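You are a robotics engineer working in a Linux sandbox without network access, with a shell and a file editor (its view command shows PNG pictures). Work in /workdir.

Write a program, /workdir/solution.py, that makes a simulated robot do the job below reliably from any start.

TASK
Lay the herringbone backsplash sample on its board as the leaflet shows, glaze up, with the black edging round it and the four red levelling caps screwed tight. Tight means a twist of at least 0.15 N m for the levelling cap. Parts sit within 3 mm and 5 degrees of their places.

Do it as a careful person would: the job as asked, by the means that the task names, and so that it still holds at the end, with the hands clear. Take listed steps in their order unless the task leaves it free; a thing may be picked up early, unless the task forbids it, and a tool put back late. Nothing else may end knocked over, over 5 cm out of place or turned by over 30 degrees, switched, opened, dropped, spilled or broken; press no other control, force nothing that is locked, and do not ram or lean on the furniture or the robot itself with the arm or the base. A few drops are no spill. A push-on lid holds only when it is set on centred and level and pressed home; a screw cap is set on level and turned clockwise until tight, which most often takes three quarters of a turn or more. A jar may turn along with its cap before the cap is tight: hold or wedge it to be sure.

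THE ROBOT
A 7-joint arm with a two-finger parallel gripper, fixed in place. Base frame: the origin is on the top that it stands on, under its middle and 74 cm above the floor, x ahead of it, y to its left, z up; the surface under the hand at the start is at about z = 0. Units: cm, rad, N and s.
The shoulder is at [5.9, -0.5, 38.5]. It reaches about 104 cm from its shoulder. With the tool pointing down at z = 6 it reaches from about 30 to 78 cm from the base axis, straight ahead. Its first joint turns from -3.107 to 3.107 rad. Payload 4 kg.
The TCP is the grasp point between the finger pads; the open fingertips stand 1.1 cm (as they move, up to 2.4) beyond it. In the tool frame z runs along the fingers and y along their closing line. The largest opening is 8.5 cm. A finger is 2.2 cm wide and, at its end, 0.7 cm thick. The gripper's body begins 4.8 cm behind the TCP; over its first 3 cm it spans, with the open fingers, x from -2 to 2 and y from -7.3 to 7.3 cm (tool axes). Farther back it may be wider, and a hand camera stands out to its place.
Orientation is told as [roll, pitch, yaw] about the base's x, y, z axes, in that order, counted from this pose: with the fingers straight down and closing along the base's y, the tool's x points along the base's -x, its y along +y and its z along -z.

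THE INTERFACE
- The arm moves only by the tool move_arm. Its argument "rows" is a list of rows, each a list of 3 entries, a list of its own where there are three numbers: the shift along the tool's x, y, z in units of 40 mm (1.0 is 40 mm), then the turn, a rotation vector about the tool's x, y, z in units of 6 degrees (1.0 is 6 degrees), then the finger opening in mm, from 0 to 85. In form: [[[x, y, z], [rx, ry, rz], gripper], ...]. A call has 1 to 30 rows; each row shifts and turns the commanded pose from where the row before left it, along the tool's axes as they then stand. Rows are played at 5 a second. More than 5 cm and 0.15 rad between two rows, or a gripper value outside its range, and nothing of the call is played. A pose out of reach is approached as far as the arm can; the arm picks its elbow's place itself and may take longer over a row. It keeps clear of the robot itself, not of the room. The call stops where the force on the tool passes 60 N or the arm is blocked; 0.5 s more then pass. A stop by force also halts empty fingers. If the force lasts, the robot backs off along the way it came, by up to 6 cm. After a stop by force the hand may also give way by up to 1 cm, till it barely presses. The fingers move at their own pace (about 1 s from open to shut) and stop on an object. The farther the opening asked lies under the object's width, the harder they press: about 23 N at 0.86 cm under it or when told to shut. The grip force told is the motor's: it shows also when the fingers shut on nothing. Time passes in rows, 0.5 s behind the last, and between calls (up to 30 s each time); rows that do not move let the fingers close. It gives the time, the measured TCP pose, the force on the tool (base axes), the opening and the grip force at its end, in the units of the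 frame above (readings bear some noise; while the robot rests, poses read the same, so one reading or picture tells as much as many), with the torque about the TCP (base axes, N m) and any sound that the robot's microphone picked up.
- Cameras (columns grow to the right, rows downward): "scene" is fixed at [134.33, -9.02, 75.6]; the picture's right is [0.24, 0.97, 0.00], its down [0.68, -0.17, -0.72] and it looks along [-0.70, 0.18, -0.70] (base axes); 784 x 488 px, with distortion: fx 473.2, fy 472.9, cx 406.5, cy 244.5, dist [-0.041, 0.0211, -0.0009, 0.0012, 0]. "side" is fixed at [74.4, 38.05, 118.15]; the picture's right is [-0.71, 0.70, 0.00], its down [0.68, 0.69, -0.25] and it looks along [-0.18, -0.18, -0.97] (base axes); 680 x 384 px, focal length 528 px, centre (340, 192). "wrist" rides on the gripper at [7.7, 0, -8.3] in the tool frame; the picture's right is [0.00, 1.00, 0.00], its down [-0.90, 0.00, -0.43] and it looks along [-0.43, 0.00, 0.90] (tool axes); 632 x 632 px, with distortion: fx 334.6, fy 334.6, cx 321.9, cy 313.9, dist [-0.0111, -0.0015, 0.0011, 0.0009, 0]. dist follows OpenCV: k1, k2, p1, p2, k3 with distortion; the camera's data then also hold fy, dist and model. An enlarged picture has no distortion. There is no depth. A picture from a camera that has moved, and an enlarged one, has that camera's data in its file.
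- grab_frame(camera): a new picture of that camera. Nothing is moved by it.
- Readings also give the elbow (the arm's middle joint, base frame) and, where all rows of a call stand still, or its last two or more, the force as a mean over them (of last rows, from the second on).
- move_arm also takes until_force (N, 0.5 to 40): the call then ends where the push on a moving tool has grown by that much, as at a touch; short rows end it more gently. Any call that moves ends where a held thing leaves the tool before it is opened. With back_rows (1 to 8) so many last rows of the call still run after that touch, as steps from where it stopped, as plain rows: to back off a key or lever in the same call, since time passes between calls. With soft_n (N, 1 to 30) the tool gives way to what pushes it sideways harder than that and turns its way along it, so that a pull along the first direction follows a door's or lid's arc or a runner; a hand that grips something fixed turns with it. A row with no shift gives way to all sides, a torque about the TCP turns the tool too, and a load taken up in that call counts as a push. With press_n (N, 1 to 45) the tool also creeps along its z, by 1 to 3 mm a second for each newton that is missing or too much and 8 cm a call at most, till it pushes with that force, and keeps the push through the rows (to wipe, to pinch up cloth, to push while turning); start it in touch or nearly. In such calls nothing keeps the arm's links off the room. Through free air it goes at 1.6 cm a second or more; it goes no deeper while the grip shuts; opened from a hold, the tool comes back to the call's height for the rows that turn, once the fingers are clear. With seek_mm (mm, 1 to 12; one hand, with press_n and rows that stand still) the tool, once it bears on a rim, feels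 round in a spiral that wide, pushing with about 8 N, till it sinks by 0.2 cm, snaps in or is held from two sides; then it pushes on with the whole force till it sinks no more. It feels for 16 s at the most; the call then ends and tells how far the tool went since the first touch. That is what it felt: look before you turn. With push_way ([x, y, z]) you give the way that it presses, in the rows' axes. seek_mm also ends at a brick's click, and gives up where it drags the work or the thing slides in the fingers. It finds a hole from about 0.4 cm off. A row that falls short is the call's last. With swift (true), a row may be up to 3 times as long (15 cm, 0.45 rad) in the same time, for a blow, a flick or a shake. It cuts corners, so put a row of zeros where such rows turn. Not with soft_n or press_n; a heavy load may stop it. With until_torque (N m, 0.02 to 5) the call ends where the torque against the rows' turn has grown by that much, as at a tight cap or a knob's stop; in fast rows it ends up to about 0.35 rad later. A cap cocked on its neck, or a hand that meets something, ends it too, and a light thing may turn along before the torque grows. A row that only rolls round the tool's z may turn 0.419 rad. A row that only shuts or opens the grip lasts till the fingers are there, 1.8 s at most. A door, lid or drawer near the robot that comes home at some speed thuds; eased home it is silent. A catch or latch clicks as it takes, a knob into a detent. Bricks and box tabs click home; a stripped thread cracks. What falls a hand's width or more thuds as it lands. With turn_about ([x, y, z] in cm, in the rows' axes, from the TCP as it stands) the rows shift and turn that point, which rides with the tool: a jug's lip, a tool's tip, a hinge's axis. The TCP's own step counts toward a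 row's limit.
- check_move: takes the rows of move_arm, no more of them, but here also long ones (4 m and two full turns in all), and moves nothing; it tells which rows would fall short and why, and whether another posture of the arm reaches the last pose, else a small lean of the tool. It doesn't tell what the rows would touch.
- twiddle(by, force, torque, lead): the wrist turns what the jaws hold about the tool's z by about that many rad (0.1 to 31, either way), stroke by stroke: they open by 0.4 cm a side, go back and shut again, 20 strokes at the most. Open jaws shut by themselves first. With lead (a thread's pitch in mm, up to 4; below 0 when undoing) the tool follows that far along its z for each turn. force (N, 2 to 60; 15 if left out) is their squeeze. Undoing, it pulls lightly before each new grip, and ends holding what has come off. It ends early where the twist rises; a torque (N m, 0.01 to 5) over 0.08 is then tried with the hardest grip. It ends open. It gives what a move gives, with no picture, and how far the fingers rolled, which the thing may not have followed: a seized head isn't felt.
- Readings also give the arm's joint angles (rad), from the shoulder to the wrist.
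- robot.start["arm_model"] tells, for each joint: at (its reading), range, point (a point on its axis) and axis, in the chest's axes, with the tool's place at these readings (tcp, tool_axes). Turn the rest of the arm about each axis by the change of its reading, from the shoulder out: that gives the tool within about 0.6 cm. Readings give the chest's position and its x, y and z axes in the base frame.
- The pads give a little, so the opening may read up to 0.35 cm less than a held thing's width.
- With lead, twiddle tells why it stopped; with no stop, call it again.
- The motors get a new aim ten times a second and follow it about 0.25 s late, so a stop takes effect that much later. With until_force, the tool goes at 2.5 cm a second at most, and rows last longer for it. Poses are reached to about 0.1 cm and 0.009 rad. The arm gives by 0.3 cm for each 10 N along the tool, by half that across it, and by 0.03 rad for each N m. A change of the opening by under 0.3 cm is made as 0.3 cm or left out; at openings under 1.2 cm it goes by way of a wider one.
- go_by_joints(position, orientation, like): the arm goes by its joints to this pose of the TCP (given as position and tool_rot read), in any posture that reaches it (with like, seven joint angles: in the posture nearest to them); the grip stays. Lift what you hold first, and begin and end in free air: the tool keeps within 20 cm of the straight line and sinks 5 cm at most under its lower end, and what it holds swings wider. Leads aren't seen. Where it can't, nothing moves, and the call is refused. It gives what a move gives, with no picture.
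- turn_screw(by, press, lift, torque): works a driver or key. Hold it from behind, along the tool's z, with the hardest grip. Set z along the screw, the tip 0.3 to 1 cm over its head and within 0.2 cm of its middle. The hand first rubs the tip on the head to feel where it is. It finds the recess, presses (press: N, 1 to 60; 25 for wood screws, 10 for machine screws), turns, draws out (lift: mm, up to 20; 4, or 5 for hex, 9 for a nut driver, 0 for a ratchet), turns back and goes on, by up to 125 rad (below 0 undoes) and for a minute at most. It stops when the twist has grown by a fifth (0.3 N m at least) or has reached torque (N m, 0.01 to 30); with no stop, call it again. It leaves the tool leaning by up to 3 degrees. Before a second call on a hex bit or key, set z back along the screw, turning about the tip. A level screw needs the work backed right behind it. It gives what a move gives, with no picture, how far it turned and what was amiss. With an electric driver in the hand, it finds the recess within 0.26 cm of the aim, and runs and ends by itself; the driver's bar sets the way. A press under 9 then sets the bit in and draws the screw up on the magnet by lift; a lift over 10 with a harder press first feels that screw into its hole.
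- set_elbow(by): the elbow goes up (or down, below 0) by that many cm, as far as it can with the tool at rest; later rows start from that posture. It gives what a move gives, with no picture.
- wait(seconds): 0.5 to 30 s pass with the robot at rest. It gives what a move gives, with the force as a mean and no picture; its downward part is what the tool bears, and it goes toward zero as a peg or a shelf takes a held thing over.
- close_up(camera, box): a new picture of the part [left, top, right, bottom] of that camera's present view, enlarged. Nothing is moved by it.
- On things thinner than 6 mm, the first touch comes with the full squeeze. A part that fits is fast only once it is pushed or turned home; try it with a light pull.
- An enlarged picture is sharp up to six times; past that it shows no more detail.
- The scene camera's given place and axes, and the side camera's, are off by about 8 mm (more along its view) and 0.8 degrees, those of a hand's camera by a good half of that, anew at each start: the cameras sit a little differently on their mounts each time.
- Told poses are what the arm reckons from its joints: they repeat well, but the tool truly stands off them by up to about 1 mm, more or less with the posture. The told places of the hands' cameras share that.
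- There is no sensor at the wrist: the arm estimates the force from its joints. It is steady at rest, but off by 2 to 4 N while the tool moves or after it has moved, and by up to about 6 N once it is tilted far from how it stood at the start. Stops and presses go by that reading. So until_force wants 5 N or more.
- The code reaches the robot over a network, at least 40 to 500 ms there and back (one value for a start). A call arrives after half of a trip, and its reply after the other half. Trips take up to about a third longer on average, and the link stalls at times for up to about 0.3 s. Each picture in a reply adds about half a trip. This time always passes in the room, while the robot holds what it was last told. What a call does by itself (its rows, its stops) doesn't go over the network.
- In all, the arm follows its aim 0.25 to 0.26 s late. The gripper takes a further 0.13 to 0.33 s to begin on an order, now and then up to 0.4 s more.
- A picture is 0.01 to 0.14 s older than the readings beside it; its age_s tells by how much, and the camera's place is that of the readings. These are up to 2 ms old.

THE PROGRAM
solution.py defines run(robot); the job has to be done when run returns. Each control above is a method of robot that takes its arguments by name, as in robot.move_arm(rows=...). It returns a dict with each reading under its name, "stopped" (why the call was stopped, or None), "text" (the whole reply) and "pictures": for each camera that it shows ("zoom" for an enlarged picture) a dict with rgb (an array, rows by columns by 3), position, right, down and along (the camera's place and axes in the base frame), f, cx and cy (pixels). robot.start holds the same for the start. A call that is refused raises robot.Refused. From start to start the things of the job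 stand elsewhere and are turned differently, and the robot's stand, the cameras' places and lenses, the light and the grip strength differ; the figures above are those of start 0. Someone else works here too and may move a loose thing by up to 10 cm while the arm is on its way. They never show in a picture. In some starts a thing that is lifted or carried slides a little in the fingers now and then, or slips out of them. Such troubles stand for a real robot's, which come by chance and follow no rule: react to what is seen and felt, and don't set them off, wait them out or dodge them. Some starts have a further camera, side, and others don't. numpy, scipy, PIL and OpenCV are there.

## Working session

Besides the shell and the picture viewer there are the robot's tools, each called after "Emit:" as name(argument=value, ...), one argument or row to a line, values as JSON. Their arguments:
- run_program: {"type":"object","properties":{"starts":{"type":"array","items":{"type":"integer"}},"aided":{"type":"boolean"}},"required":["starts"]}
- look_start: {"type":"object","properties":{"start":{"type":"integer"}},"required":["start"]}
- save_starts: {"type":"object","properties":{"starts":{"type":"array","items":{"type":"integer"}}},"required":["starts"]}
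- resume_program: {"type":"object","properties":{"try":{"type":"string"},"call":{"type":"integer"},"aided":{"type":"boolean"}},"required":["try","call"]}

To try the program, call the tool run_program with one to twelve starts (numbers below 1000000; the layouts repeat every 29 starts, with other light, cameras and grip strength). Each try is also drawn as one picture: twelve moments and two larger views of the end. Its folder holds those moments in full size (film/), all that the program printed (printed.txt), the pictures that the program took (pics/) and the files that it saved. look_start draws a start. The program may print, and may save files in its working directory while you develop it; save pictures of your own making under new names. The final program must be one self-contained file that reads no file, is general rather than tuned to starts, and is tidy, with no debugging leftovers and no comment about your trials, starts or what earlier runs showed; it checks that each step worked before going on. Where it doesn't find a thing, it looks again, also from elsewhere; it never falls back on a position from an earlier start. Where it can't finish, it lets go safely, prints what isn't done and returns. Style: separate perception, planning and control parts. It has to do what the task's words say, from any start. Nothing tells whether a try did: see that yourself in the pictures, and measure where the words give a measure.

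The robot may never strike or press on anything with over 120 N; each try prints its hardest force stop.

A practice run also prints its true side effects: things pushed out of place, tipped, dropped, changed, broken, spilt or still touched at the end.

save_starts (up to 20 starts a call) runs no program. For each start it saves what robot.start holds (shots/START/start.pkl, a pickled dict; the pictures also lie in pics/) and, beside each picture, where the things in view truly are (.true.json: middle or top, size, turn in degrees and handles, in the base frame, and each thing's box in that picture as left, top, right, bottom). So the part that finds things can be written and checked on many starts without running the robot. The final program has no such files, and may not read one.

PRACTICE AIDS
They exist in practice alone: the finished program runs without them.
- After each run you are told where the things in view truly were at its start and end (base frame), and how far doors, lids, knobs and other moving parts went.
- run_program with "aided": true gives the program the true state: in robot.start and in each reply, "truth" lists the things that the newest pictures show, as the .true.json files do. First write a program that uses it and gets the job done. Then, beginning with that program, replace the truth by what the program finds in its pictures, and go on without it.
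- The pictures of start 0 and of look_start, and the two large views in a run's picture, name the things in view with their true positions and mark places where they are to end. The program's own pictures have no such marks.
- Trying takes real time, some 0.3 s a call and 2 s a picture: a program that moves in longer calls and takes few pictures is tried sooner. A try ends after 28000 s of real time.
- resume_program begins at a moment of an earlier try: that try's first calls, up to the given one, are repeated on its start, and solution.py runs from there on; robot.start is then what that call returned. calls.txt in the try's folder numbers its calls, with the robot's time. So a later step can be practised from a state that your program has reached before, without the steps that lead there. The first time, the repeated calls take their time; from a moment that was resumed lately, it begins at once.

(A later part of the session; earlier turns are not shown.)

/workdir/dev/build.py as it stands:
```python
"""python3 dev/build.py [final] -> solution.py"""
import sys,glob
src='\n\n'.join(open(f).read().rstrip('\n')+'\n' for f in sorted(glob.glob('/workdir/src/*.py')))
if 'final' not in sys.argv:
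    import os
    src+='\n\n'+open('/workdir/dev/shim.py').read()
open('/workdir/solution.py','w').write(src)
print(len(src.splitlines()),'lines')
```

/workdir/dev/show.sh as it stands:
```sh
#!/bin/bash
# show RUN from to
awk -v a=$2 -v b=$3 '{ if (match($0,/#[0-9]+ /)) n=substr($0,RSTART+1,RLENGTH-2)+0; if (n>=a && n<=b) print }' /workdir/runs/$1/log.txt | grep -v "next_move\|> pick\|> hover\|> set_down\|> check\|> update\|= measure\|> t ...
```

```bash
cd /workdir && python3 dev/build.py && python3 -c "import solution" ; rm -f log.txt texts.txt
```

```text
2269 lines
```

Emit:
run_program(
  starts=[2908,2909,2910,2911,2912,2933],
)

```text
start 2908: the program ran to its end; ended at 1332 s after 479 calls; force stops 0; side effects: none; picture: runs/019_start2908/film.png
truly, at the start (base frame, cm): tile sample board middle [45.8, -11.6, 2.1], turned 45.0 degrees; white half tile middle [90.9, 18.8, 0.5], turned -135.0 degrees; white tile middle [40.2, -40.2, 0.5], turned 55.0 degrees; white tile middle [7.8, -46.7, 0.5], turned 166.0 degrees; white tile middle [32.5, -35.1, 0.5], turned 24.0 degrees; white tile middle [27.3, -46.7, 0.5], turned 147.0 degrees; white half tile middle [64.5, 0.8, 0.5], turned 48.0 degrees; green tile middle [28.3, -27.1, 0.5], turned 47.0 degrees; green half tile middle [56.5, 8.1, 0.5], turned 33.0 degrees; green tile middle [13.9, -35.4, 0.5], turned -117.0 degrees; green tile middle [20.9, -18.5, 0.5], turned 115.0 degrees; green half tile middle [71.2, -10.9, 0.5], turned -171.0 degrees; green tile middle [2.9, -26.2, 0.5], turned -5.0 degrees; short black edging middle [76.4, 10.0, 0.8], turned 46.0 degrees; short black edging middle [76.7, 14.3, 0.8], turned 45.0 degrees; long black edging middle [75.5, 21.9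, 0.8], turned 42.0 degrees
truly, at the end (base frame, cm): tile sample board middle [45.7, -11.5, 2.1], turned 45.0 degrees; white half tile middle [40.7, -6.4, 2.1], turned 135.0 degrees; white tile middle [54.0, -4.7, 2.1], turned 135.0 degrees; white tile middle [54.0, -12.2, 2.1], turned 135.0 degrees; white tile middle [38.8, -12.2, 2.1], turned -46.0 degrees; white tile middle [38.7, -19.8, 2.1], turned 134.0 degrees; white half tile middle [52.1, -18.0, 2.1], turned 44.0 degrees; green tile middle [46.3, -16.0, 2.1], turned -136.0 degrees; green half tile middle [33.1, -14.0, 2.1], turned -44.0 degrees; green tile middle [46.3, -23.7, 2.1], turned 45.0 degrees; green tile middle [46.4, -8.4, 2.1], turned -135.0 degrees; green half tile middle [59.8, -10.4, 2.1], turned 134.0 degrees; green tile middle [46.5, -0.8, 2.1], turned 45.0 degrees; short black edging middle [35.9, -22.1, 2.4], turned 45.0 degrees; short black edging middle [56.5, -1.9, 2.4], turned 45.0 degrees; long black edging middle [38.2, -3.8, 2.4], turned 135.0 degrees

start 2909: the program ran to its end; ended at 1355 s after 474 calls; force stops 0; side effects: none; picture: runs/019_start2909/film.png
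truly, at the start (base frame, cm): tile sample board middle [52.9, 16.4, 2.1], turned 133.0 degrees; white half tile middle [43.8, 47.8, 0.5], turned -54.0 degrees; white tile middle [80.3, 14.4, 0.5], turned 128.0 degrees; white tile middle [90.1, 1.7, 0.5], turned 138.0 degrees; white tile middle [79.0, 1.6, 0.5], turned -48.0 degrees; white tile middle [89.7, -11.2, 0.5], turned -27.0 degrees; white half tile middle [52.6, 42.7, 0.5], turned 153.0 degrees; green tile middle [66.9, 27.0, 0.5], turned 133.0 degrees; green half tile middle [30.6, 35.7, 0.5], turned 46.0 degrees; green tile middle [65.7, -22.9, 0.5], turned -41.0 degrees; green tile middle [67.5, -4.0, 0.5], turned 142.0 degrees; green half tile middle [34.3, 28.1, 0.5], turned 140.0 degrees; green tile middle [76.4, -14.5, 0.5], turned 46.0 degrees; short black edging middle [28.2, 45.5, 0.8], turned 151.0 degrees; short black edging middle [19.7, 56.9, 0.8], turned -42.0 degrees; long black edging middle [23.5, 50.7, 0.8], turned 135.0 degrees
truly, at the end (base frame, cm): tile sample board middle [52.9, 16.5, 2.1], turned 133.0 degrees; white half tile middle [59.5, 22.7, 2.1], turned -46.0 degrees; white tile middle [53.9, 24.8, 2.1], turned -138.0 degrees; white tile middle [53.3, 9.5, 2.1], turned -137.0 degrees; white tile middle [61.0, 9.2, 2.1], turned 43.0 degrees; white tile middle [46.2, 25.0, 2.1], turned 44.0 degrees; white half tile middle [47.6, 11.6, 2.1], turned 133.0 degrees; green tile middle [42.2, 17.6, 2.1], turned 134.0 degrees; green half tile middle [52.2, 30.5, 2.1], turned 42.0 degrees; green tile middle [65.1, 16.8, 2.1], turned -47.0 degrees; green tile middle [57.4, 17.0, 2.1], turned 133.0 degrees; green half tile middle [55.1, 3.8, 2.1], turned 134.0 degrees; green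 tile middle [49.8, 17.2, 2.1], turned -47.0 degrees; short black edging middle [43.5, 27.5, 2.4], turned 133.0 degrees; short black edging middle [63.3, 6.4, 2.4], turned -47.0 degrees; long black edging middle [45.0, 9.1, 2.4], turned 43.0 degrees

start 2910: the program ran to its end; ended at 1550 s after 554 calls; force stops 0; side effects: none; picture: runs/019_start2910/film.png
truly, at the start (base frame, cm): tile sample board middle [56.7, 19.9, 2.1], turned 135.0 degrees; white half tile middle [51.0, 46.7, 0.5], turned 124.0 degrees; white tile middle [87.0, 12.0, 0.5], turned 133.0 degrees; white tile middle [97.5, 0.3, 0.5], turned -33.0 degrees; white tile middle [79.2, 8.3, 0.5], turned 132.0 degrees; white tile middle [87.3, -2.0, 0.5], turned 129.0 degrees; white half tile middle [35.2, 39.5, 0.5], turned 46.0 degrees; green tile middle [74.6, -1.2, 0.5], turned 125.0 degrees; green half tile middle [41.7, 35.3, 0.5], turned 139.0 degrees; green tile middle [86.6, -12.8, 0.5], turned 125.0 degrees; green tile middle [67.4, -7.6, 0.5], turned -44.0 degrees; green half tile middle [28.4, 22.0, 0.5], turned -72.0 degrees; green tile middle [74.0, -21.2, 0.5], turned 16.0 degrees; short black edging middle [33.0, 47.6, 0.8], turned 135.0 degrees; short black edging middle [35.5, 55.3, 0.8], turned 137.0 degrees; long black edging middle [22.2, 53.4, 0.8], turned 146.0 degrees
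truly, at the end (base frame, cm): tile sample board middle [56.7, 19.9, 2.1], turned 135.0 degrees; white half tile middle [51.7, 14.8, 2.1], turned 135.0 degrees; white tile middle [57.4, 12.9, 2.1], turned -135.0 degrees; white tile middle [49.7, 28.2, 2.1], turned 45.0 degrees; white tile middle [65.0, 13.0, 2.1], turned -135.0 degrees; white tile middle [57.4, 28.2, 2.1], turned -135.0 degrees; white half tile middle [63.1, 26.3, 2.1], turned 45.0 degrees; green tile middle [68.8, 20.6, 2.1], turned 135.0 degrees; green half tile middle [55.4, 33.9, 2.1], turned 136.0 degrees; green tile middle [45.9, 20.5, 2.1], turned 135.0 degrees; green tile middle [53.6, 20.5, 2.1], turned -45.0 degrees; green half tile middle [59.3, 7.2, 2.1], turned -135.0 degrees; green tile middle [61.2, 20.6, 2.1], turned -45.0 degrees; short black edging middle [67.5, 10.3, 2.4], turned 135.0 degrees; short black edging middle [46.8, 30.5, 2.4], turned 135.0 degrees; long black edging middle [49.1, 12.2, 2.4], turned 45.0 degrees

start 2911: the program ran to its end; ended at 1560 s after 531 calls; force stops 0; side effects: none; picture: runs/019_start2911/film.png
truly, at the start (base frame, cm): tile sample board middle [53.2, 16.4, 2.1], turned 136.0 degrees; white half tile middle [48.7, 44.6, 0.5], turned -179.0 degrees; white tile middle [82.8, 9.2, 0.5], turned -14.0 degrees; white tile middle [97.4, -5.5, 0.5], turned -75.0 degrees; white tile middle [75.9, 2.4, 0.5], turned 135.0 degrees; white tile middle [87.0, -8.3, 0.5], turned 136.0 degrees; white half tile middle [35.5, 30.3, 0.5], turned 126.0 degrees; green tile middle [66.2, -4.2, 0.5], turned 146.0 degrees; green half tile middle [56.5, 39.7, 0.5], turned -84.0 degrees; green tile middle [80.6, -15.4, 0.5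], turned -44.0 degrees; green tile middle [63.2, -18.5, 0.5], turned 45.0 degrees; green half tile middle [25.6, 28.3, 0.5], turned 57.0 degrees; green tile middle [65.3, -31.8, 0.5], turned 118.0 degrees; short black edging middle [25.0, 56.1, 0.8], turned 141.0 degrees; short black edging middle [29.6, 47.4, 0.8], turned -42.0 degrees; long black edging middle [25.4, 48.7, 0.8], turned 135.0 degrees
truly, at the end (base frame, cm): tile sample board middle [53.2, 16.4, 2.1], turned 136.0 degrees; white half tile middle [48.3, 11.3, 2.1], turned -135.0 degrees; white tile middle [53.8, 24.7, 2.1], turned 46.0 degrees; white tile middle [46.1, 24.6, 2.1], turned 46.0 degrees; white tile middle [61.6, 9.5, 2.1], turned -134.0 degrees; white tile middle [54.1, 9.5, 2.1], turned -134.0 degrees; white half tile middle [59.5, 22.9, 2.1], turned 136.0 degrees; green tile middle [65.4, 17.2, 2.1], turned 136.0 degrees; green half tile middle [56.0, 3.8, 2.1], turned -44.0 degrees; green tile middle [42.5, 16.9, 2.1], turned -45.0 degrees; green tile middle [50.1, 17.0, 2.1], turned -43.0 degrees; green half tile middle [51.8, 30.3, 2.1], turned 46.0 degrees; green tile middle [57.7, 17.1, 2.1], turned 136.0 degrees; short black edging middle [64.1, 6.9, 2.4], turned 136.0 degrees; short black edging middle [43.4, 27.1, 2.4], turned -44.0 degrees; long black edging middle [45.7, 8.7, 2.4], turned 46.0 degrees

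start 2912: the program ran to its end; ended at 1245 s after 452 calls; force stops 0; side effects: none; picture: runs/019_start2912/film.png
truly, at the start (base frame, cm): tile sample board middle [50.0, 6.0, 2.1], turned 91.0 degrees; white half tile middle [67.4, 20.5, 0.5], turned -14.0 degrees; white tile middle [65.6, -23.5, 0.5], turned -47.0 degrees; white tile middle [60.0, -46.3, 0.5], turned 53.0 degrees; white tile middle [55.8, -20.8, 0.5], turned 88.0 degrees; white tile middle [56.0, -34.0, 0.5], turned 90.0 degrees; white half tile middle [56.2, 32.7, 0.5], turned -10.0 degrees; green tile middle [48.8, -20.8, 0.5], turned 92.0 degrees; green half tile middle [45.1, 26.6, 0.5], turned 87.0 degrees; green tile middle [44.1, -38.3, 0.5], turned 88.0 degrees; green tile middle [39.7, -17.3, 0.5], turned 103.0 degrees; green half tile middle [36.2, 31.5, 0.5], turned 167.0 degrees; green tile middle [33.5, -36.0, 0.5], turned 28.0 degrees; short black edging middle [47.0, 41.2, 0.8], turned -92.0 degrees; short black edging middle [56.0, 46.2, 0.8], turned 90.0 degrees; long black edging middle [36.3, 50.7, 0.8], turned 86.0 degrees
truly, at the end (base frame, cm): tile sample board middle [50.0, 6.1, 2.1], turned 91.0 degrees; white half tile middle [59.0, 6.2, 2.1], turned 0.0 degrees; white tile middle [51.0, -4.7, 2.1], turned 1.0 degrees; white tile middle [50.8, 16.8, 2.1], turned -179.0 degrees; white tile middle [45.5, 0.6, 2.1], turned -180.0 degrees; white tile middle [56.3, 11.5, 2.1], turned -179.0 degrees; white half tile middle [42.8, 6.0, 2.1], turned 1.0 degrees; green tile middle [53.6, 3.4, 2.1], turned -89.0 degrees; green half tile middle [42.9, -4.8, 2.1], turned 2.0 degrees; green tile middle [59.1, -2.0, 2.1], turned 90.0 degrees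; green tile middle [42.7, 14.1, 2.1], turned -90.0 degrees; green half tile middle [58.8, 16.9, 2.1], turned 90.0 degrees; green tile middle [48.2, 8.7, 2.1], turned 90.0 degrees; short black edging middle [50.4, 20.5, 2.4], turned -89.0 degrees; short black edging middle [50.7, -8.4, 2.4], turned 91.0 degrees; long black edging middle [39.1, 6.0, 2.4], turned -179.0 degrees

start 2933: the program ran to its end; ended at 1293 s after 478 calls; force stops 0; side effects: none; picture: runs/019_start2933/film.png
truly, at the start (base frame, cm): tile sample board middle [53.8, 18.4, 2.1], turned 135.0 degrees; white half tile middle [57.8, 38.5, 0.5], turned -111.0 degrees; white tile middle [83.5, 10.0, 0.5], turned -152.0 degrees; white tile middle [93.1, -0.5, 0.5], turned -39.0 degrees; white tile middle [74.4, 3.0, 0.5], turned 135.0 degrees; white tile middle [84.1, -10.2, 0.5], turned 157.0 degrees; white half tile middle [44.4, 45.1, 0.5], turned -89.0 degrees; green tile middle [70.8, -3.5, 0.5], turned 130.0 degrees; green half tile middle [36.0, 31.8, 0.5], turned 60.0 degrees; green tile middle [78.9, -25.6, 0.5], turned -96.0 degrees; green tile middle [66.0, -9.7, 0.5], turned 129.0 degrees; green half tile middle [9.2, 50.3, 0.5], turned 170.0 degrees; green tile middle [58.8, -22.9, 0.5], turned -51.0 degrees; short black edging middle [26.8, 42.3, 0.8], turned 132.0 degrees; short black edging middle [30.1, 52.2, 0.8], turned 133.0 degrees; long black edging middle [23.1, 50.4, 0.8], turned 135.0 degrees
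truly, at the end (base frame, cm): tile sample board middle [53.8, 18.4, 2.1], turned 135.0 degrees; white half tile middle [60.2, 24.9, 2.1], turned -135.0 degrees; white tile middle [54.5, 26.8, 2.1], turned -135.0 degrees; white tile middle [54.5, 11.5, 2.1], turned 45.0 degrees; white tile middle [62.1, 11.5, 2.1], turned -135.0 degrees; white tile middle [46.8, 26.8, 2.1], turned -135.0 degrees; white half tile middle [48.7, 13.4, 2.1], turned -46.0 degrees; green tile middle [50.6, 19.1, 2.1], turned 136.0 degrees; green half tile middle [52.5, 32.5, 2.1], turned 46.0 degrees; green tile middle [43.0, 19.1, 2.1], turned -45.0 degrees; green tile middle [58.2, 19.2, 2.1], turned 135.0 degrees; green half tile middle [56.4, 5.7, 2.1], turned -136.0 degrees; green tile middle [65.9, 19.1, 2.1], turned -45.0 degrees; short black edging middle [64.5, 8.8, 2.4], turned 135.0 degrees; short black edging middle [44.0, 29.1, 2.4], turned 135.0 degrees; long black edging middle [46.1, 10.8, 2.4], turned 45.0 degrees
```

```bash
cd /workdir && for s in 2908 2909 2910 2911 2912 2933; do cat runs/019_start$s/printed.txt; done; python3 dev/brief.py 019_start2908 019_start2909 019_start2910 019_start2911 019_start2912 019_start2933
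```

```text
== 019_start2908 t1332 SWEEP cal [[0.011, 0.376, 0.489, 0.0, 0.006, -0.007], (46.51 -12.31 0.00|44.6), 161] [1.2s] 
#61 t135 white half tile at (0.0, -8.1): L !#70[the fingers did not close on the part] {new white half tile(69.95 -2.92 -0.00)} L -0.01 
#289 t542 long edging at (0.0, 11.8): L 0.687 0.287 NUDGE#311 0.497 -0.02 -0.02 
#378 t709 cap at (-8.1, 5.4): L twNone tw6.19 tw0.34 tw0.00 -0.00 
#402 t862 cap at (8.1, 5.4): L twNone tw6.14 tw0.01 tw0.00 -0.00 
#426 t1015 cap at (-8.1, -5.4): L twNone tw6.03 twNone tw0.01 0.027 
#451 t1176 cap at (8.1, -5.4): L twNone tw5.96 tw0.33 tw0.01 0.007
== 019_start2909 t1354 SWEEP cal [[-0.477, 0.306, 0.28, 0.006, -0.003, -0.001], (53.51 16.99 0.00|132.9), 204] [1.3s] 
#260 t490 green half tile at (-10.8, 8.1): L SLIP#270 !#270[a move was stopped: stopped in row 1: the held thing left the tool; th] PUTBACK !#271[a move was stopped: stopped in row 1: the held thing left the tool; th] TRACE#271 stray (34.48 28.02 -0.26|142.7 lean0.101) [3.1s] L -0.00 
#314 t590 short edging at (-14.4, 0.2): L !#321[the fingers met something beside the part] L -0.05 -0.07 
#343 t647 short edging at (14.4, 0.2): {new short edging(29.02 52.11 0.00)} L -0.02 -0.03 
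#374 t702 cap at (-8.1, 5.4): L twNone tw6.26 tw0.01 tw0.00 0.007 
#398 t857 cap at (8.1, 5.4): L twNone tw5.95 tw0.26 tw0.00 -0.00 
#422 t1012 cap at (-8.1, -5.4): L twNone tw5.79 twNone tw0.01 -0.00 
#446 t1176 cap at (8.1, -5.4): L twNone tw9.54 tw0.01 tw0.00 -0.02
== 019_start2910 t1550 SWEEP cal [[-0.164, 0.727, 0.218, 0.006, -0.001, -0.003], (57.26 20.58 0.00|135.2), 160] [1.2s] 
#98 t216 white tile at (-5.4, 5.4): M L SLIP#122 !#122[a move was stopped: stopped in row 4: the held thing left the tool; th] PUTBACK !#123[a move was stopped: stopped in row 4: the held thing left the tool; th] TRACE#123 stray (70.14 -26.39 0.81|3.6 lean0.125) [3.4s] L SLIP#133 !#134[the fingers did not close on the part] TRACE#134 stray (70.57 -28.06 0.13|9.9 lean0.031) [3.6s] L 0.017 
#156 t336 white tile at (10.8, 0.0): M SLIP#165 !#165[a move was stopped: stopped in row 5: the held thing left the tool; th] PUTBACK !#166[a move was stopped: stopped in row 5: the held thing left the tool; th] TRACE#166 stray (74.43 -1.22 -0.07|123.7 lean0.071) [3.7s] M TRACE#180 stray (74.40 -1.19 -0.01|124.1 lean0.032) [3.8s] M S L 0.027 
#388 t784 short edging at (-14.4, 0.2): L 0.127 0.497 NUDGE#411 0.537 -0.03 -0.00 
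#453 t899 cap at (-8.1, 5.4): L twNone tw5.95 twNone tw0.01 0.047 
#477 t1059 cap at (8.1, 5.4): L twNone tw5.96 tw0.01 tw0.01 0.037 
#502 t1215 cap at (-8.1, -5.4): L twNone tw6.40 tw0.57 tw0.00 0.027 
#526 t1382 cap at (8.1, -5.4): L twNone tw5.62 tw0.33 tw0.03 0.037
== 019_start2911 t1560 SWEEP cal [[0.146, 0.12, 0.212, 0.008, -0.007, 0.002], (53.99 17.04 -0.00|135.8), 210] [1.0s] 
#26 t58 white tile at (-10.8, 0.0): L !#32[the fingers met something beside the part] {new white tile(76.78 -0.56 0.00)} {gone white tile(75.93 2.36 0.00)} L SLIP#44 !#44[a move was stopped: stopped in row 5: the held thing left the tool; th] PUTBACK !#45[a move was stopped: stopped in row 5: the held thing left the tool; th] TRACE#45 stray (76.71 -0.61 0.01|134.2 lean0.048) [4.0s] L -0.01 
#303 t605 long edging at (0.0, 11.8): L 0.227 0.207 NUDGE#323 0.217 0.207 0.227 NUDGE#346 0.217 -0.00 -0.02 
#384 t755 short edging at (14.4, 0.2): L 0.087 0.527 NUDGE#406 0.507 -0.03 -0.04 
#425 t836 cap at (-8.1, 5.4): L twNone tw6.12 twNone tw0.03 0.017 
#449 t985 cap at (8.1, 5.4): L twNone tw6.14 twNone tw0.97 tw0.33 twNone twNone tw0.01 twNone tw0.01 0.027 
#479 t1240 cap at (-8.1, -5.4): L twNone tw5.79 twNone tw0.03 0.007 
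#503 t1400 cap at (8.1, -5.4): L twNone tw5.77 twNone tw0.03 0.017
== 019_start2912 t1244 SWEEP cal [[-0.09, 0.273, -0.752, 0.002, 0.008, 0.004], (51.06 6.09 0.00|90.6), 181] [1.0s] 
#255 t459 long edging at (0.0, 11.8): L 0.487 0.097 NUDGE#275 0.497 -0.01 -0.00 
#337 t602 cap at (-8.1, 5.4): L twNone tw6.30 twNone tw0.01 0.027 
#361 t754 cap at (8.1, 5.4): L twNone tw6.03 twNone tw0.24 0.007 
#385 t900 cap at (-8.1, -5.4): L twNone tw6.14 twNone tw0.01 0.037 
#409 t1057 cap at (8.1, -5.4): M L twNone tw5.79 twNone tw0.29 0.027
== 019_start2933 t1293 SWEEP cal [[0.37, -0.226, -0.598, -0.003, -0.001, -0.003], (54.46 18.97 -0.00|134.9), 211] [1.1s] 
#356 t586 cap at (-8.1, 5.4): L twNone tw6.24 twNone tw0.54 tw0.00 twNone tw0.01 0.007 
#384 t777 cap at (8.1, 5.4): L twNone tw5.96 twNone tw0.03 -0.00 
#408 t931 cap at (-8.1, -5.4): L twNone tw6.47 twNone tw0.00 -0.02 
#435 t1098 cap at (8.1, -5.4): M L twNone tw9.65 twNone tw0.03 -0.01
```

View /workdir/runs/019_start2910/film.png

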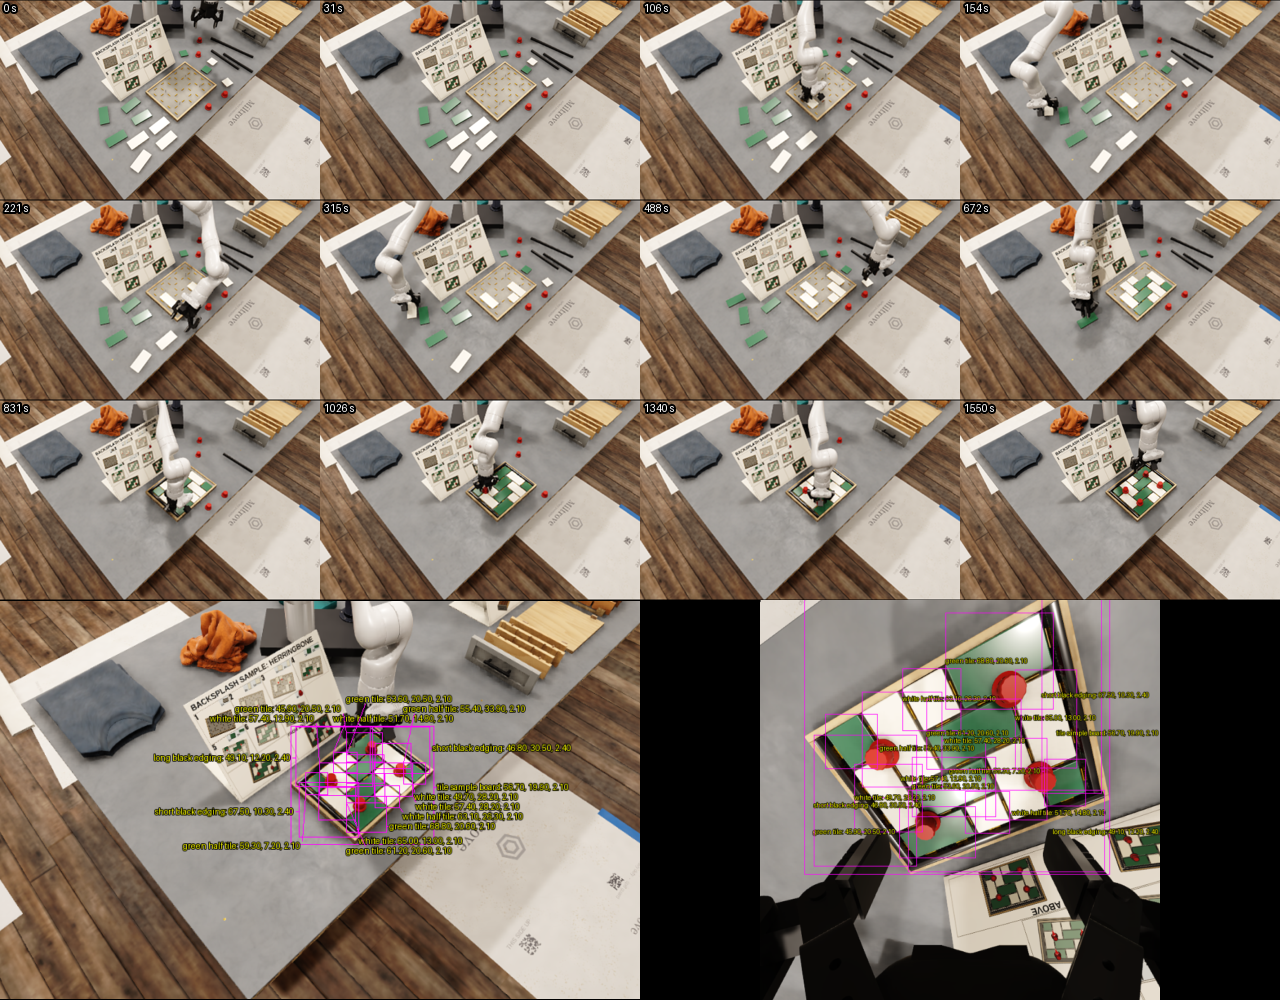

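```bash
cd /workdir && bash dev/show.sh 019_start2911 456 479 | cut -c1-220; grep -A12 -E '^#(46[0-9]|47[0-2]) ' runs/019_start2911/texts.txt | grep -E '^#|stopped|rolled|moment|gripper_force|twist' | cut -c1-250 | head -80
```

```text
 #456 move_ t1000 <12.00 52.71 3.33 h1.05 p0.00 r-0.00> F[-1.7, 1.0, -2.2] M0.22 w2.68 q3 -0.16 q7 -0.61 
 #457 move_ t1002 <11.95 52.74 9.69 h1.05 p-0.00 r-0.00> F[-0.5, 1.9, -2.7] M0.06 w2.68 q3 -0.18 q7 -0.59 
 #458 move_ t1006 <44.34 18.74 9.63 h0.27 p-0.00 r0.00> F[-0.9, 2.1, -2.4] M0.11 w2.68 q3 -0.09 q7 -0.31 
 #459 pic wrist w2.68
 = fit_held view459 levelling cap (44.30 18.76 6.29|-44.3) -> (44.30 18.76 6.29|-44.3) 
 = board_is_at -> True 
 #460 move_ t1008 <44.42 18.79 9.43 h0.27 p0.00 r0.00> F[-0.3, 1.5, -1.7] M0.15 w2.68 q3 -0.09 q7 -0.31 
 #461 move_ t1011 <44.39 18.79 6.40 h0.27 p-0.00 r0.00> F[-1.7, -0.9, -0.1] M0.27 w2.68 q3 -0.07 q7 -0.32 stopped in row 14: TOUCH
 #462 twidd t1061 <44.49 18.81 6.02 h3.41 p-0.00 r-0.02> F[-0.7, 0.4, -1.2] M0.20 w4.12 q3 0.65 q7 -2.39 
 = twist 12.566 0.200 -> None 
 #463 twidd t1102 <44.42 18.74 5.86 h-2.10 p-0.01 r0.00> F[-0.1, 0.0, 0.0] M0.16 w4.08 q3 0.48 q7 -1.76 the twist at the wrist rose to the torque asked for 
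 = twist 12.566 0.200 -> 6.144 
 #464 twidd t1108 <44.40 18.74 5.88 h3.39 p-0.01 r-0.01> F[-0.9, -0.5, -0.3] M0.18 w4.00 q3 0.66 q7 -2.40 
 = twist 0.800 0.450 -> None 
 #465 twidd t1138 <44.47 18.83 5.89 h3.44 p-0.01 r-0.01> F[-1.6, 1.5, -1.0] M0.18 w4.08 q3 0.65 q7 -2.36 the twist at the wrist rose to the torque asked for 
 = twist 1.000 0.200 -> 0.977 
 #466 twidd t1153 <44.27 18.82 5.93 h2.96 p-0.00 r-0.00> F[-2.1, -0.5, -0.5] M0.19 w4.04 q3 0.75 q7 -2.80 the twist at the wrist rose to the torque asked for 
 = twist 12.566 0.200 -> 0.332 
 #467 twidd t1167 <44.32 18.78 5.93 h3.22 p-0.01 r-0.00> F[0.3, 1.3, -1.4] M0.05 w3.92 q3 0.67 q7 -2.58 
 = twist 0.800 0.450 -> None 
 #468 twidd t1182 <44.26 18.82 6.01 h3.18 p-0.00 r-0.00> F[-0.4, 0.6, -1.6] M0.14 w4.12 q3 0.68 q7 -2.62 
 = twist 1.000 0.200 -> None 
 #469 twidd t1205 <44.31 18.85 6.01 h-0.17 p0.01 r0.00> F[-0.1, -0.1, -2.1] M0.11 w4.12 q3 0.05 q7 -0.55 the twist at the wrist rose to the torque asked for 
 = twist 12.566 0.200 -> 0.017 
 #470 twidd t1211 <44.21 19.05 6.03 h-0.97 p0.01 r0.01> F[-1.0, 2.4, 0.0] M0.15 w4.00 q3 0.21 q7 -1.03 
 = twist 0.800 0.450 -> None 
 #471 twidd t1224 <44.25 19.10 6.02 h-0.98 p0.00 r0.00> F[-0.3, -1.7, -0.3] M0.14 w4.12 q3 0.22 q7 -1.04 the twist at the wrist rose to the torque asked for 
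 = twist 1.000 0.200 -> 0.017 
 #472 move_ t1226 <44.23 19.12 6.02 h0.06 p0.00 r-0.00> F[-1.5, 1.6, -0.3] M0.15 w4.12 q3 0.01 q7 -0.40 
 #473 move_ t1228 <44.19 19.11 8.77 h0.06 p0.00 r0.00> F[0.5, 2.8, -2.0] M0.06 w4.12 q3 0.01 q7 -0.40 
 #474 move_ t1230 <44.43 18.80 9.34 h0.80 p0.00 r-0.00> F[-0.4, 1.6, -2.0] M0.17 w4.12 q3 -0.17 q7 0.10 
 #475 move_ t1232 <44.43 18.79 9.37 h0.80 p0.00 r-0.00> F[-0.3, 1.5, -1.9] M0.17 w0.00 q3 -0.17 q7 0.09 
 #476 move_ t1234 <44.43 18.84 7.89 h0.80 p0.00 r-0.00> F[-2.0, 0.8, 0.5] M0.22 w0.00 q3 -0.15 q7 0.09 stopped in row 8: TOUCH
 = touch -> 0.027 
> inspect 
 > follow_board 
 #477 move_ t1235 <44.45 18.81 8.74 h0.80 p0.01 r-0.00> F[-2.2, 1.3, -0.4] M0.00 w0.00 q3 -0.16 q7 0.09 
 #478 move_ t1238 <54.53 16.78 20.09 h0.30 p-0.00 r0.00> F[-1.0, 1.8, -0.8] M0.15 w0.00 q3 -0.10 q7 -0.10 
 #479 move_ t1240 <54.55 16.76 20.08 h0.29 p-0.00 r0.00> F[-1.6, 2.3, 0.2] M0.15 w8.52 q3 -0.10 q7 -0.11 

#461 time: 1011.0
moment: [0.12, -0.14, 0.27]
gripper_force: 20.0
stopped in row 14: the force on the tool changed by as much as was asked; the commanded pose now lies on the row's line, as far along as the tool got
#462 time: 1060.9
moment: [0.01, -0.19, 0.2]
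gripper_force: 0.1
fingers rolled: 12.566
#463 time: 1102.1
moment: [0.0, -0.09, 0.16]
gripper_force: 0.0
fingers rolled: 6.144
#464 time: 1108.5
moment: [0.09, -0.13, 0.18]
gripper_force: 0.0
fingers rolled: 0.803
#465 time: 1138.5
moment: [-0.19, -0.28, 0.18]
gripper_force: 0.1
fingers rolled: 0.977
#466 time: 1152.7
moment: [0.03, -0.36, 0.19]
gripper_force: 0.1
fingers rolled: 0.332
#467 time: 1167.1
moment: [-0.15, -0.09, 0.05]
gripper_force: 0.1
fingers rolled: 0.803
#468 time: 1182.2
moment: [-0.08, -0.1, 0.14]
gripper_force: 0.0
fingers rolled: 0.995
#469 time: 1204.7
moment: [0.03, -0.04, 0.11]
gripper_force: 0.0
fingers rolled: 0.017
#470 time: 1211.4
moment: [-0.31, -0.16, 0.15]
gripper_force: 0.0
fingers rolled: 0.803
#471 time: 1223.7
moment: [0.2, -0.04, 0.14]
gripper_force: 0.1
fingers rolled: 0.017
```

```bash
cd /workdir && bash dev/show.sh 019_start2911 303 372 | cut -c1-200
```

```text
 #303 move_ t605 <54.48 16.75 20.08 h0.30 p-0.00 r-0.00> F[-1.4, -0.2, -1.6] M0.10 w8.47 q3 -0.04 q7 -0.07 
 #304 pic wrist w8.47
 = follow_board -> view304 
 = fit_resting view304 white tile (61.77 9.50 1.60|-134.2) 0.500 -> Fit(61.70 9.45 1.60|-134.6) s1.00/1.00 
 = is_in_place view304 white tile(61.77 9.50 1.60|-134.2) -> True 
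 = fit_resting view304 white tile (53.86 24.60 1.60|-134.2) 0.500 -> Fit(53.88 24.69 1.60|-134.2) s1.00/1.00 
 = is_in_place view304 white tile(53.86 24.60 1.60|-134.2) -> True 
 = fit_resting view304 white half tile (59.58 22.80 1.60|45.8) 0.500 -> Fit(59.62 22.88 1.60|45.7) s1.00/1.00 
 = is_in_place view304 white half tile(59.58 22.80 1.60|45.8) -> True 
 = fit_resting view304 white tile (54.08 9.45 1.60|-134.2) 0.500 -> Fit(54.10 9.39 1.60|-134.6) s1.00/1.00 
 = is_in_place view304 white tile(54.08 9.45 1.60|-134.2) -> True 
 = fit_resting view304 white tile (46.24 24.62 1.60|-134.2) 0.500 -> Fit(46.16 24.59 1.60|-134.1) s1.00/0.94 
 = is_in_place view304 white tile(46.24 24.62 1.60|-134.2) -> True 
 = fit_resting view304 white half tile (48.36 11.26 1.60|135.8) 0.500 -> Fit(48.29 11.18 1.60|135.4) s1.00/1.00 
 = is_in_place view304 white half tile(48.36 11.26 1.60|135.8) -> True 
 = fit_resting view304 green tile (65.42 17.18 1.60|135.8) 0.500 -> Fit(65.49 17.17 1.60|135.5) s1.00/1.00 
 = is_in_place view304 green tile(65.42 17.18 1.60|135.8) -> True 
 = fit_resting view304 green tile (57.78 17.11 1.60|135.8) 0.500 -> Fit(57.79 17.08 1.60|135.3) s1.00/1.00 
 = is_in_place view304 green tile(57.78 17.11 1.60|135.8) -> True 
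 = fit_resting view304 green half tile (51.84 30.37 1.60|45.8) 0.500 -> Fit(51.88 30.37 1.60|45.7) s1.00/1.00 
 = is_in_place view304 green half tile(51.84 30.37 1.60|45.8) -> True 
 = fit_resting view304 green tile (50.23 17.01 1.60|-44.2) 0.500 -> Fit(50.12 16.96 1.60|-43.4) s1.00/1.00 
 = is_in_place view304 green tile(50.23 17.01 1.60|-44.2) -> True 
 = fit_resting view304 green tile (42.52 16.88 1.60|135.8) 0.500 -> Fit(42.47 16.85 1.60|135.1) s1.00/1.00 
 = is_in_place view304 green tile(42.52 16.88 1.60|135.8) -> True 
 = fit_resting view304 green half tile (56.10 3.69 1.60|45.8) 0.500 -> Fit(56.02 3.67 1.60|46.0) s1.00/1.00 
 = is_in_place view304 green half tile(56.10 3.69 1.60|45.8) -> True 
> lay long edging at (0.0, 11.8) on the board
 > measure long edging(25.53 48.73 0.00|45.3) <25.53 48.73 2.77 h0.79 p0.00 r0.00>
 #305 move_ t609 <27.68 51.03 27.63 h0.79 p-0.00 r-0.00> F[-2.0, -0.2, -2.0] M0.20 w8.47 q3 -0.18 q7 -0.47 
 #306 pic wrist w8.47
 > carry LAY long edging(25.53 48.60 0.00|45.0) hold<0.00 0.00 2.77 h0.00 p-0.00 r0.00> o2.8 -> (45.88 8.71 1.60|-44.2) c1.7
 #307 move_ t611 <25.59 48.59 7.94 h0.78 p-0.00 r0.00> F[-1.5, 0.7, -1.1] M0.13 w8.52 q3 -0.13 q7 -0.55 
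 #308 move_ t613 <25.58 48.52 7.91 h0.78 p-0.00 r0.00> F[-1.0, 0.9, -1.4] M0.15 w2.83 q3 -0.13 q7 -0.55 
 #309 move_ t616 <25.63 48.48 2.83 h0.78 p-0.00 r-0.00> F[-1.2, 0.1, -2.0] M0.30 w2.83 q3 -0.11 q7 -0.55 
 #310 move_ t618 <25.63 48.51 2.87 h0.78 p-0.00 r0.00> F[-2.0, 0.1, -1.7] M0.35 w1.40 q3 -0.11 q7 -0.55 
 #311 move_ t620 <25.59 48.51 7.95 h0.78 p-0.00 r-0.00> F[-0.7, 0.2, -4.6] M0.02 w1.40 q3 -0.13 q7 -0.54 
 #312 move_ t624 <45.82 8.61 7.95 h-0.77 p-0.00 r-0.00> F[-1.0, 0.0, -2.9] M0.17 w1.40 q3 0.11 q7 -0.79 
 #313 pic wrist w1.40
 = board_is_at -> True 
 #314 move_ t626 <45.93 8.74 7.61 h-0.78 p-0.00 r0.00> F[0.9, 0.2, -1.6] M0.16 w1.40 q3 0.10 q7 -0.79 
 #315 move_ t628 <45.89 8.76 5.14 h-0.78 p-0.00 r0.00> F[-0.3, 1.5, -2.2] M0.31 w1.40 q3 0.08 q7 -0.78 
 #316 move_ t630 <45.99 8.79 5.18 h-0.78 p-0.00 r0.00> F[0.0, 1.9, -2.6] M0.25 w2.23 q3 0.08 q7 -0.78 
 #317 move_ t631 <45.86 8.80 7.61 h-0.78 p-0.00 r0.00> F[-0.5, -0.5, -4.2] M-0.06 w2.23 q3 0.10 q7 -0.79 
 #318 move_ t633 <38.86 15.76 7.61 h-0.78 p-0.00 r0.00> F[0.0, 1.3, -1.5] M0.22 w2.23 q3 0.10 q7 -0.94 
 #319 move_ t634 <38.84 15.77 7.60 h-0.78 p-0.00 r0.00> F[0.0, 0.8, -1.5] M0.24 w0.00 q3 0.10 q7 -0.93 
 #320 move_ t637 <38.87 15.84 5.72 h-0.78 p-0.00 r0.00> F[-0.3, 1.2, -0.4] M0.27 w0.00 q3 0.08 q7 -0.92 stopped in row 10: TOUCH
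 = touch -> 0.227 
 #321 move_ t638 <38.77 15.73 7.48 h-0.78 p-0.00 r0.00> F[1.2, 3.4, -1.6] M0.07 w0.00 q3 0.10 q7 -0.93 
 #322 move_ t640 <53.03 1.58 7.50 h-0.77 p-0.00 r-0.00> F[-0.1, 1.9, -2.4] M0.17 w0.00 q3 0.11 q7 -0.65 
 #323 move_ t643 <53.06 1.70 5.70 h-0.77 p0.00 r0.00> F[-0.2, -1.0, -1.5] M0.12 w0.00 q3 0.10 q7 -0.65 stopped in row 10: TOUCH
 = touch -> 0.207 
 > nudge long edging(45.88 8.71 1.60|-44.2) long edging at (0.0, 11.8) on the board [9] -0.330
 #324 move_ t644 <53.03 1.67 7.48 h-0.77 p0.00 r0.00> F[0.8, 0.5, -0.8] M-0.02 w0.00 q3 0.11 q7 -0.65 
 #325 move_ t646 <38.61 15.63 7.48 h-0.77 p0.00 r0.00> F[-1.8, 0.0, -2.4] M0.16 w0.00 q3 0.11 q7 -0.92 
 #326 move_ t649 <38.67 15.64 5.71 h-0.77 p0.00 r0.00> F[-0.1, 1.6, 0.3] M0.24 w0.00 q3 0.08 q7 -0.90 stopped in row 9: TOUCH
 = touch -> 0.217 
 #327 move_ t650 <38.71 15.68 5.69 h-0.77 p0.00 r0.00> F[-1.7, -0.2, 4.8] M0.23 w0.00 q3 0.09 q7 -0.91 
 #328 move_ t651 <38.76 15.63 5.68 h-0.77 p-0.01 r-0.00> F[-5.8, 1.7, 7.7] M0.18 w0.00 q3 0.08 q7 -0.90 
 #329 move_ t652 <39.00 15.31 5.68 h-0.77 p-0.00 r0.00> F[-5.1, 3.6, 5.1] M0.21 w0.00 q3 0.08 q7 -0.89 
 #330 move_ t653 <39.24 15.16 5.70 h-0.77 p-0.01 r-0.00> F[-7.2, 2.0, 5.6] M0.18 w0.00 q3 0.08 q7 -0.89 
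 #331 move_ t654 <39.47 14.89 5.71 h-0.77 p-0.00 r0.00> F[-5.5, 4.7, 6.9] M0.22 w0.00 q3 0.08 q7 -0.88 
 #332 move_ t655 <39.68 14.71 5.69 h-0.77 p-0.01 r-0.00> F[-7.9, 3.9, 9.1] M0.29 w0.00 q3 0.09 q7 -0.88 
 #333 move_ t656 <40.04 14.40 5.70 h-0.77 p-0.00 r-0.00> F[-5.3, 3.7, 6.2] M0.31 w0.00 q3 0.09 q7 -0.87 
 #334 move_ t657 <40.27 14.19 5.70 h-0.77 p-0.00 r-0.00> F[-6.2, 3.5, 5.7] M0.30 w0.00 q3 0.09 q7 -0.87 
 #335 move_ t658 <40.43 14.01 5.69 h-0.77 p-0.01 r-0.01> F[-7.9, 4.3, 8.6] M0.27 w0.00 q3 0.09 q7 -0.86 
 > follow_board 
 #336 move_ t660 <40.73 13.85 7.19 h-0.77 p-0.00 r-0.00> F[-0.9, 1.4, -1.6] M0.13 w0.00 q3 0.10 q7 -0.87 
 #337 wait t662 <40.75 13.86 7.16 h-0.77 p-0.00 r-0.00> F[-0.8, 1.4, -1.6] M0.13 w0.00 q3 0.10 q7 -0.87 
 #338 move_ t664 <54.57 16.78 20.16 h0.30 p0.00 r-0.00> F[-1.8, 0.4, -0.3] M0.17 w0.00 q3 -0.10 q7 -0.10 
 #339 move_ t667 <54.62 16.75 20.20 h0.30 p0.00 r-0.00> F[-0.9, 0.1, -0.8] M0.18 w8.52 q3 -0.10 q7 -0.10 
 #340 pic wrist w8.52
 = follow_board -> view340 
 #341 move_ t669 <38.60 15.73 7.54 h0.80 p-0.00 r0.00> F[-0.7, -0.4, 0.9] M0.20 w8.52 q3 -0.10 q7 0.06 
 #342 move_ t672 <38.67 15.74 7.55 h0.80 p-0.00 r0.00> F[-0.5, -0.4, 0.3] M0.23 w0.00 q3 -0.11 q7 0.06 
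 #343 move_ t674 <38.66 15.70 5.70 h0.80 p-0.00 r0.00> F[-0.8, -0.6, -0.6] M0.31 w0.00 q3 -0.08 q7 0.06 stopped in row 9: TOUCH
 = touch -> 0.207 
 #344 move_ t676 <38.66 15.66 7.56 h0.80 p-0.00 r0.00> F[-1.5, -0.6, -1.5] M0.12 w0.00 q3 -0.10 q7 0.07 
 #345 move_ t678 <53.08 1.65 7.47 h0.80 p-0.00 r0.00> F[-1.6, 1.2, -1.0] M0.25 w0.00 q3 -0.24 q7 0.45 
 #346 move_ t680 <53.07 1.74 5.72 h0.80 p-0.00 r0.00> F[-0.7, 0.7, 1.4] M0.30 w0.00 q3 -0.22 q7 0.44 stopped in row 9: TOUCH
 = touch -> 0.227 
 > nudge long edging(45.89 8.73 1.60|-44.2) long edging at (0.0, 11.8) on the board [9] 0.330
 #347 move_ t682 <53.08 1.68 7.49 h0.80 p-0.00 r-0.00> F[-0.2, -1.5, -0.8] M0.14 w0.00 q3 -0.24 q7 0.45 
 #348 move_ t683 <53.10 1.68 7.50 h0.79 p-0.00 r0.00> F[-0.2, -1.2, -0.6] M0.14 w0.00 q3 -0.24 q7 0.45 
 #349 move_ t685 <53.10 1.74 5.71 h0.79 p-0.00 r0.00> F[-0.4, 0.7, 0.3] M0.33 w0.00 q3 -0.22 q7 0.43 stopped in row 9: TOUCH
 = touch -> 0.217 
 #350 move_ t686 <53.10 1.72 5.71 h0.79 p-0.01 r0.00> F[-3.5, -0.8, 6.4] M0.33 w0.00 q3 -0.22 q7 0.43 
 #351 move_ t688 <53.09 1.90 5.72 h0.79 p-0.00 r-0.01> F[-1.2, -2.7, 5.4] M0.32 w0.00 q3 -0.21 q7 0.43 
 #352 move_ t689 <52.66 2.24 5.47 h0.80 p-0.00 r-0.00> F[0.2, 1.4, 3.2] M0.28 w0.00 q3 -0.21 q7 0.42 
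 > follow_board 
 #353 move_ t690 <52.54 2.17 7.37 h0.79 p-0.00 r-0.00> F[-1.9, 0.5, -3.7] M0.14 w0.00 q3 -0.23 q7 0.43 
 #354 move_ t692 <54.48 16.65 20.06 h0.30 p0.00 r0.00> F[0.2, 1.1, -0.7] M0.25 w0.00 q3 -0.15 q7 -0.13 
 #355 move_ t696 <54.46 16.73 20.06 h0.30 p0.00 r0.00> F[0.4, 1.5, -0.5] M0.27 w8.52 q3 -0.15 q7 -0.13 
 #356 pic wrist w8.52
 = follow_board -> view356 
 #357 move_ t698 <38.61 15.66 7.58 h0.80 p-0.00 r0.00> F[-1.7, -0.8, 0.3] M0.16 w8.52 q3 -0.12 q7 0.01 
 #358 move_ t701 <38.73 15.67 7.55 h0.80 p-0.00 r0.00> F[-1.6, -1.6, -0.2] M0.17 w0.00 q3 -0.12 q7 0.01 
 #359 move_ t704 <38.69 15.67 5.49 h0.80 p-0.00 r0.00> F[-1.4, -0.3, -0.7] M0.22 w0.00 q3 -0.09 q7 0.00 stopped in row 10: TOUCH
 = touch -> -0.003 
 #360 move_ t705 <38.73 15.70 7.49 h0.80 p-0.00 r0.00> F[-0.5, 1.4, -3.1] M0.03 w0.00 q3 -0.12 q7 0.01 
 #361 move_ t707 <53.07 1.67 7.46 h0.80 p-0.00 r0.00> F[-0.9, 2.1, -1.6] M0.19 w0.00 q3 -0.27 q7 0.41 
 #362 move_ t710 <53.11 1.77 5.47 h0.80 p-0.00 r0.00> F[-0.8, -1.6, -2.0] M0.13 w0.00 q3 -0.24 q7 0.40 stopped in row 10: TOUCH
 = touch -> -0.023 
> lay short edging at (-14.4, 0.2) on the board
 > measure short edging(25.13 56.03 0.00|50.6) <25.13 56.03 2.77 h0.88 p-0.00 r0.00>
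 #363 move_ t711 <52.99 1.76 7.45 h0.80 p-0.00 r0.00> F[-0.8, 2.1, -0.6] M-0.02 w0.00 q3 -0.26 q7 0.41 
 #364 move_ t715 <24.90 56.05 17.73 h0.88 p-0.00 r-0.01> F[-0.3, 0.5, -1.1] M0.20 w0.00 q3 -0.21 q7 -0.50 
 #365 wait t717 <24.97 56.01 17.80 h0.88 p0.00 r-0.00> F[0.0, 0.1, 0.1] M0.18 w0.00 q3 -0.21 q7 -0.50 
 #366 move_ t719 <24.97 56.01 17.80 h0.88 p0.00 r-0.00> F[-0.1, 0.0, 0.1] M0.18 w8.52 q3 -0.21 q7 -0.50 
 #367 pic wrist w8.52
 > carry LAY short edging(25.11 55.98 0.00|50.5) hold<0.00 0.00 2.77 h0.00 p-0.00 r0.00> o2.8 -> (64.08 6.83 1.60|45.8) c1.0
 #368 move_ t722 <25.16 55.95 7.80 h0.88 p-0.00 r0.00> F[-0.9, -0.4, -0.4] M0.21 w8.52 q3 -0.19 q7 -0.51 
 #369 move_ t724 <25.15 55.96 7.83 h0.88 p-0.00 r0.00> F[-0.9, -0.4, -0.4] M0.21 w2.81 q3 -0.19 q7 -0.51 
 #370 move_ t727 <25.14 56.02 2.73 h0.88 p-0.00 r0.00> F[-0.1, 1.4, -2.4] M0.27 w2.81 q3 -0.17 q7 -0.51 
 #371 move_ t728 <25.13 56.02 2.77 h0.88 p-0.00 r0.00> F[-0.7, 0.8, -2.1] M0.25 w1.40 q3 -0.17 q7 -0.51 
 #372 move_ t730 <25.12 56.02 7.93 h0.88 p-0.00 r0.00> F[-0.8, 2.6, -2.9] M0.07 w1.40 q3 -0.19 q7 -0.50 
```

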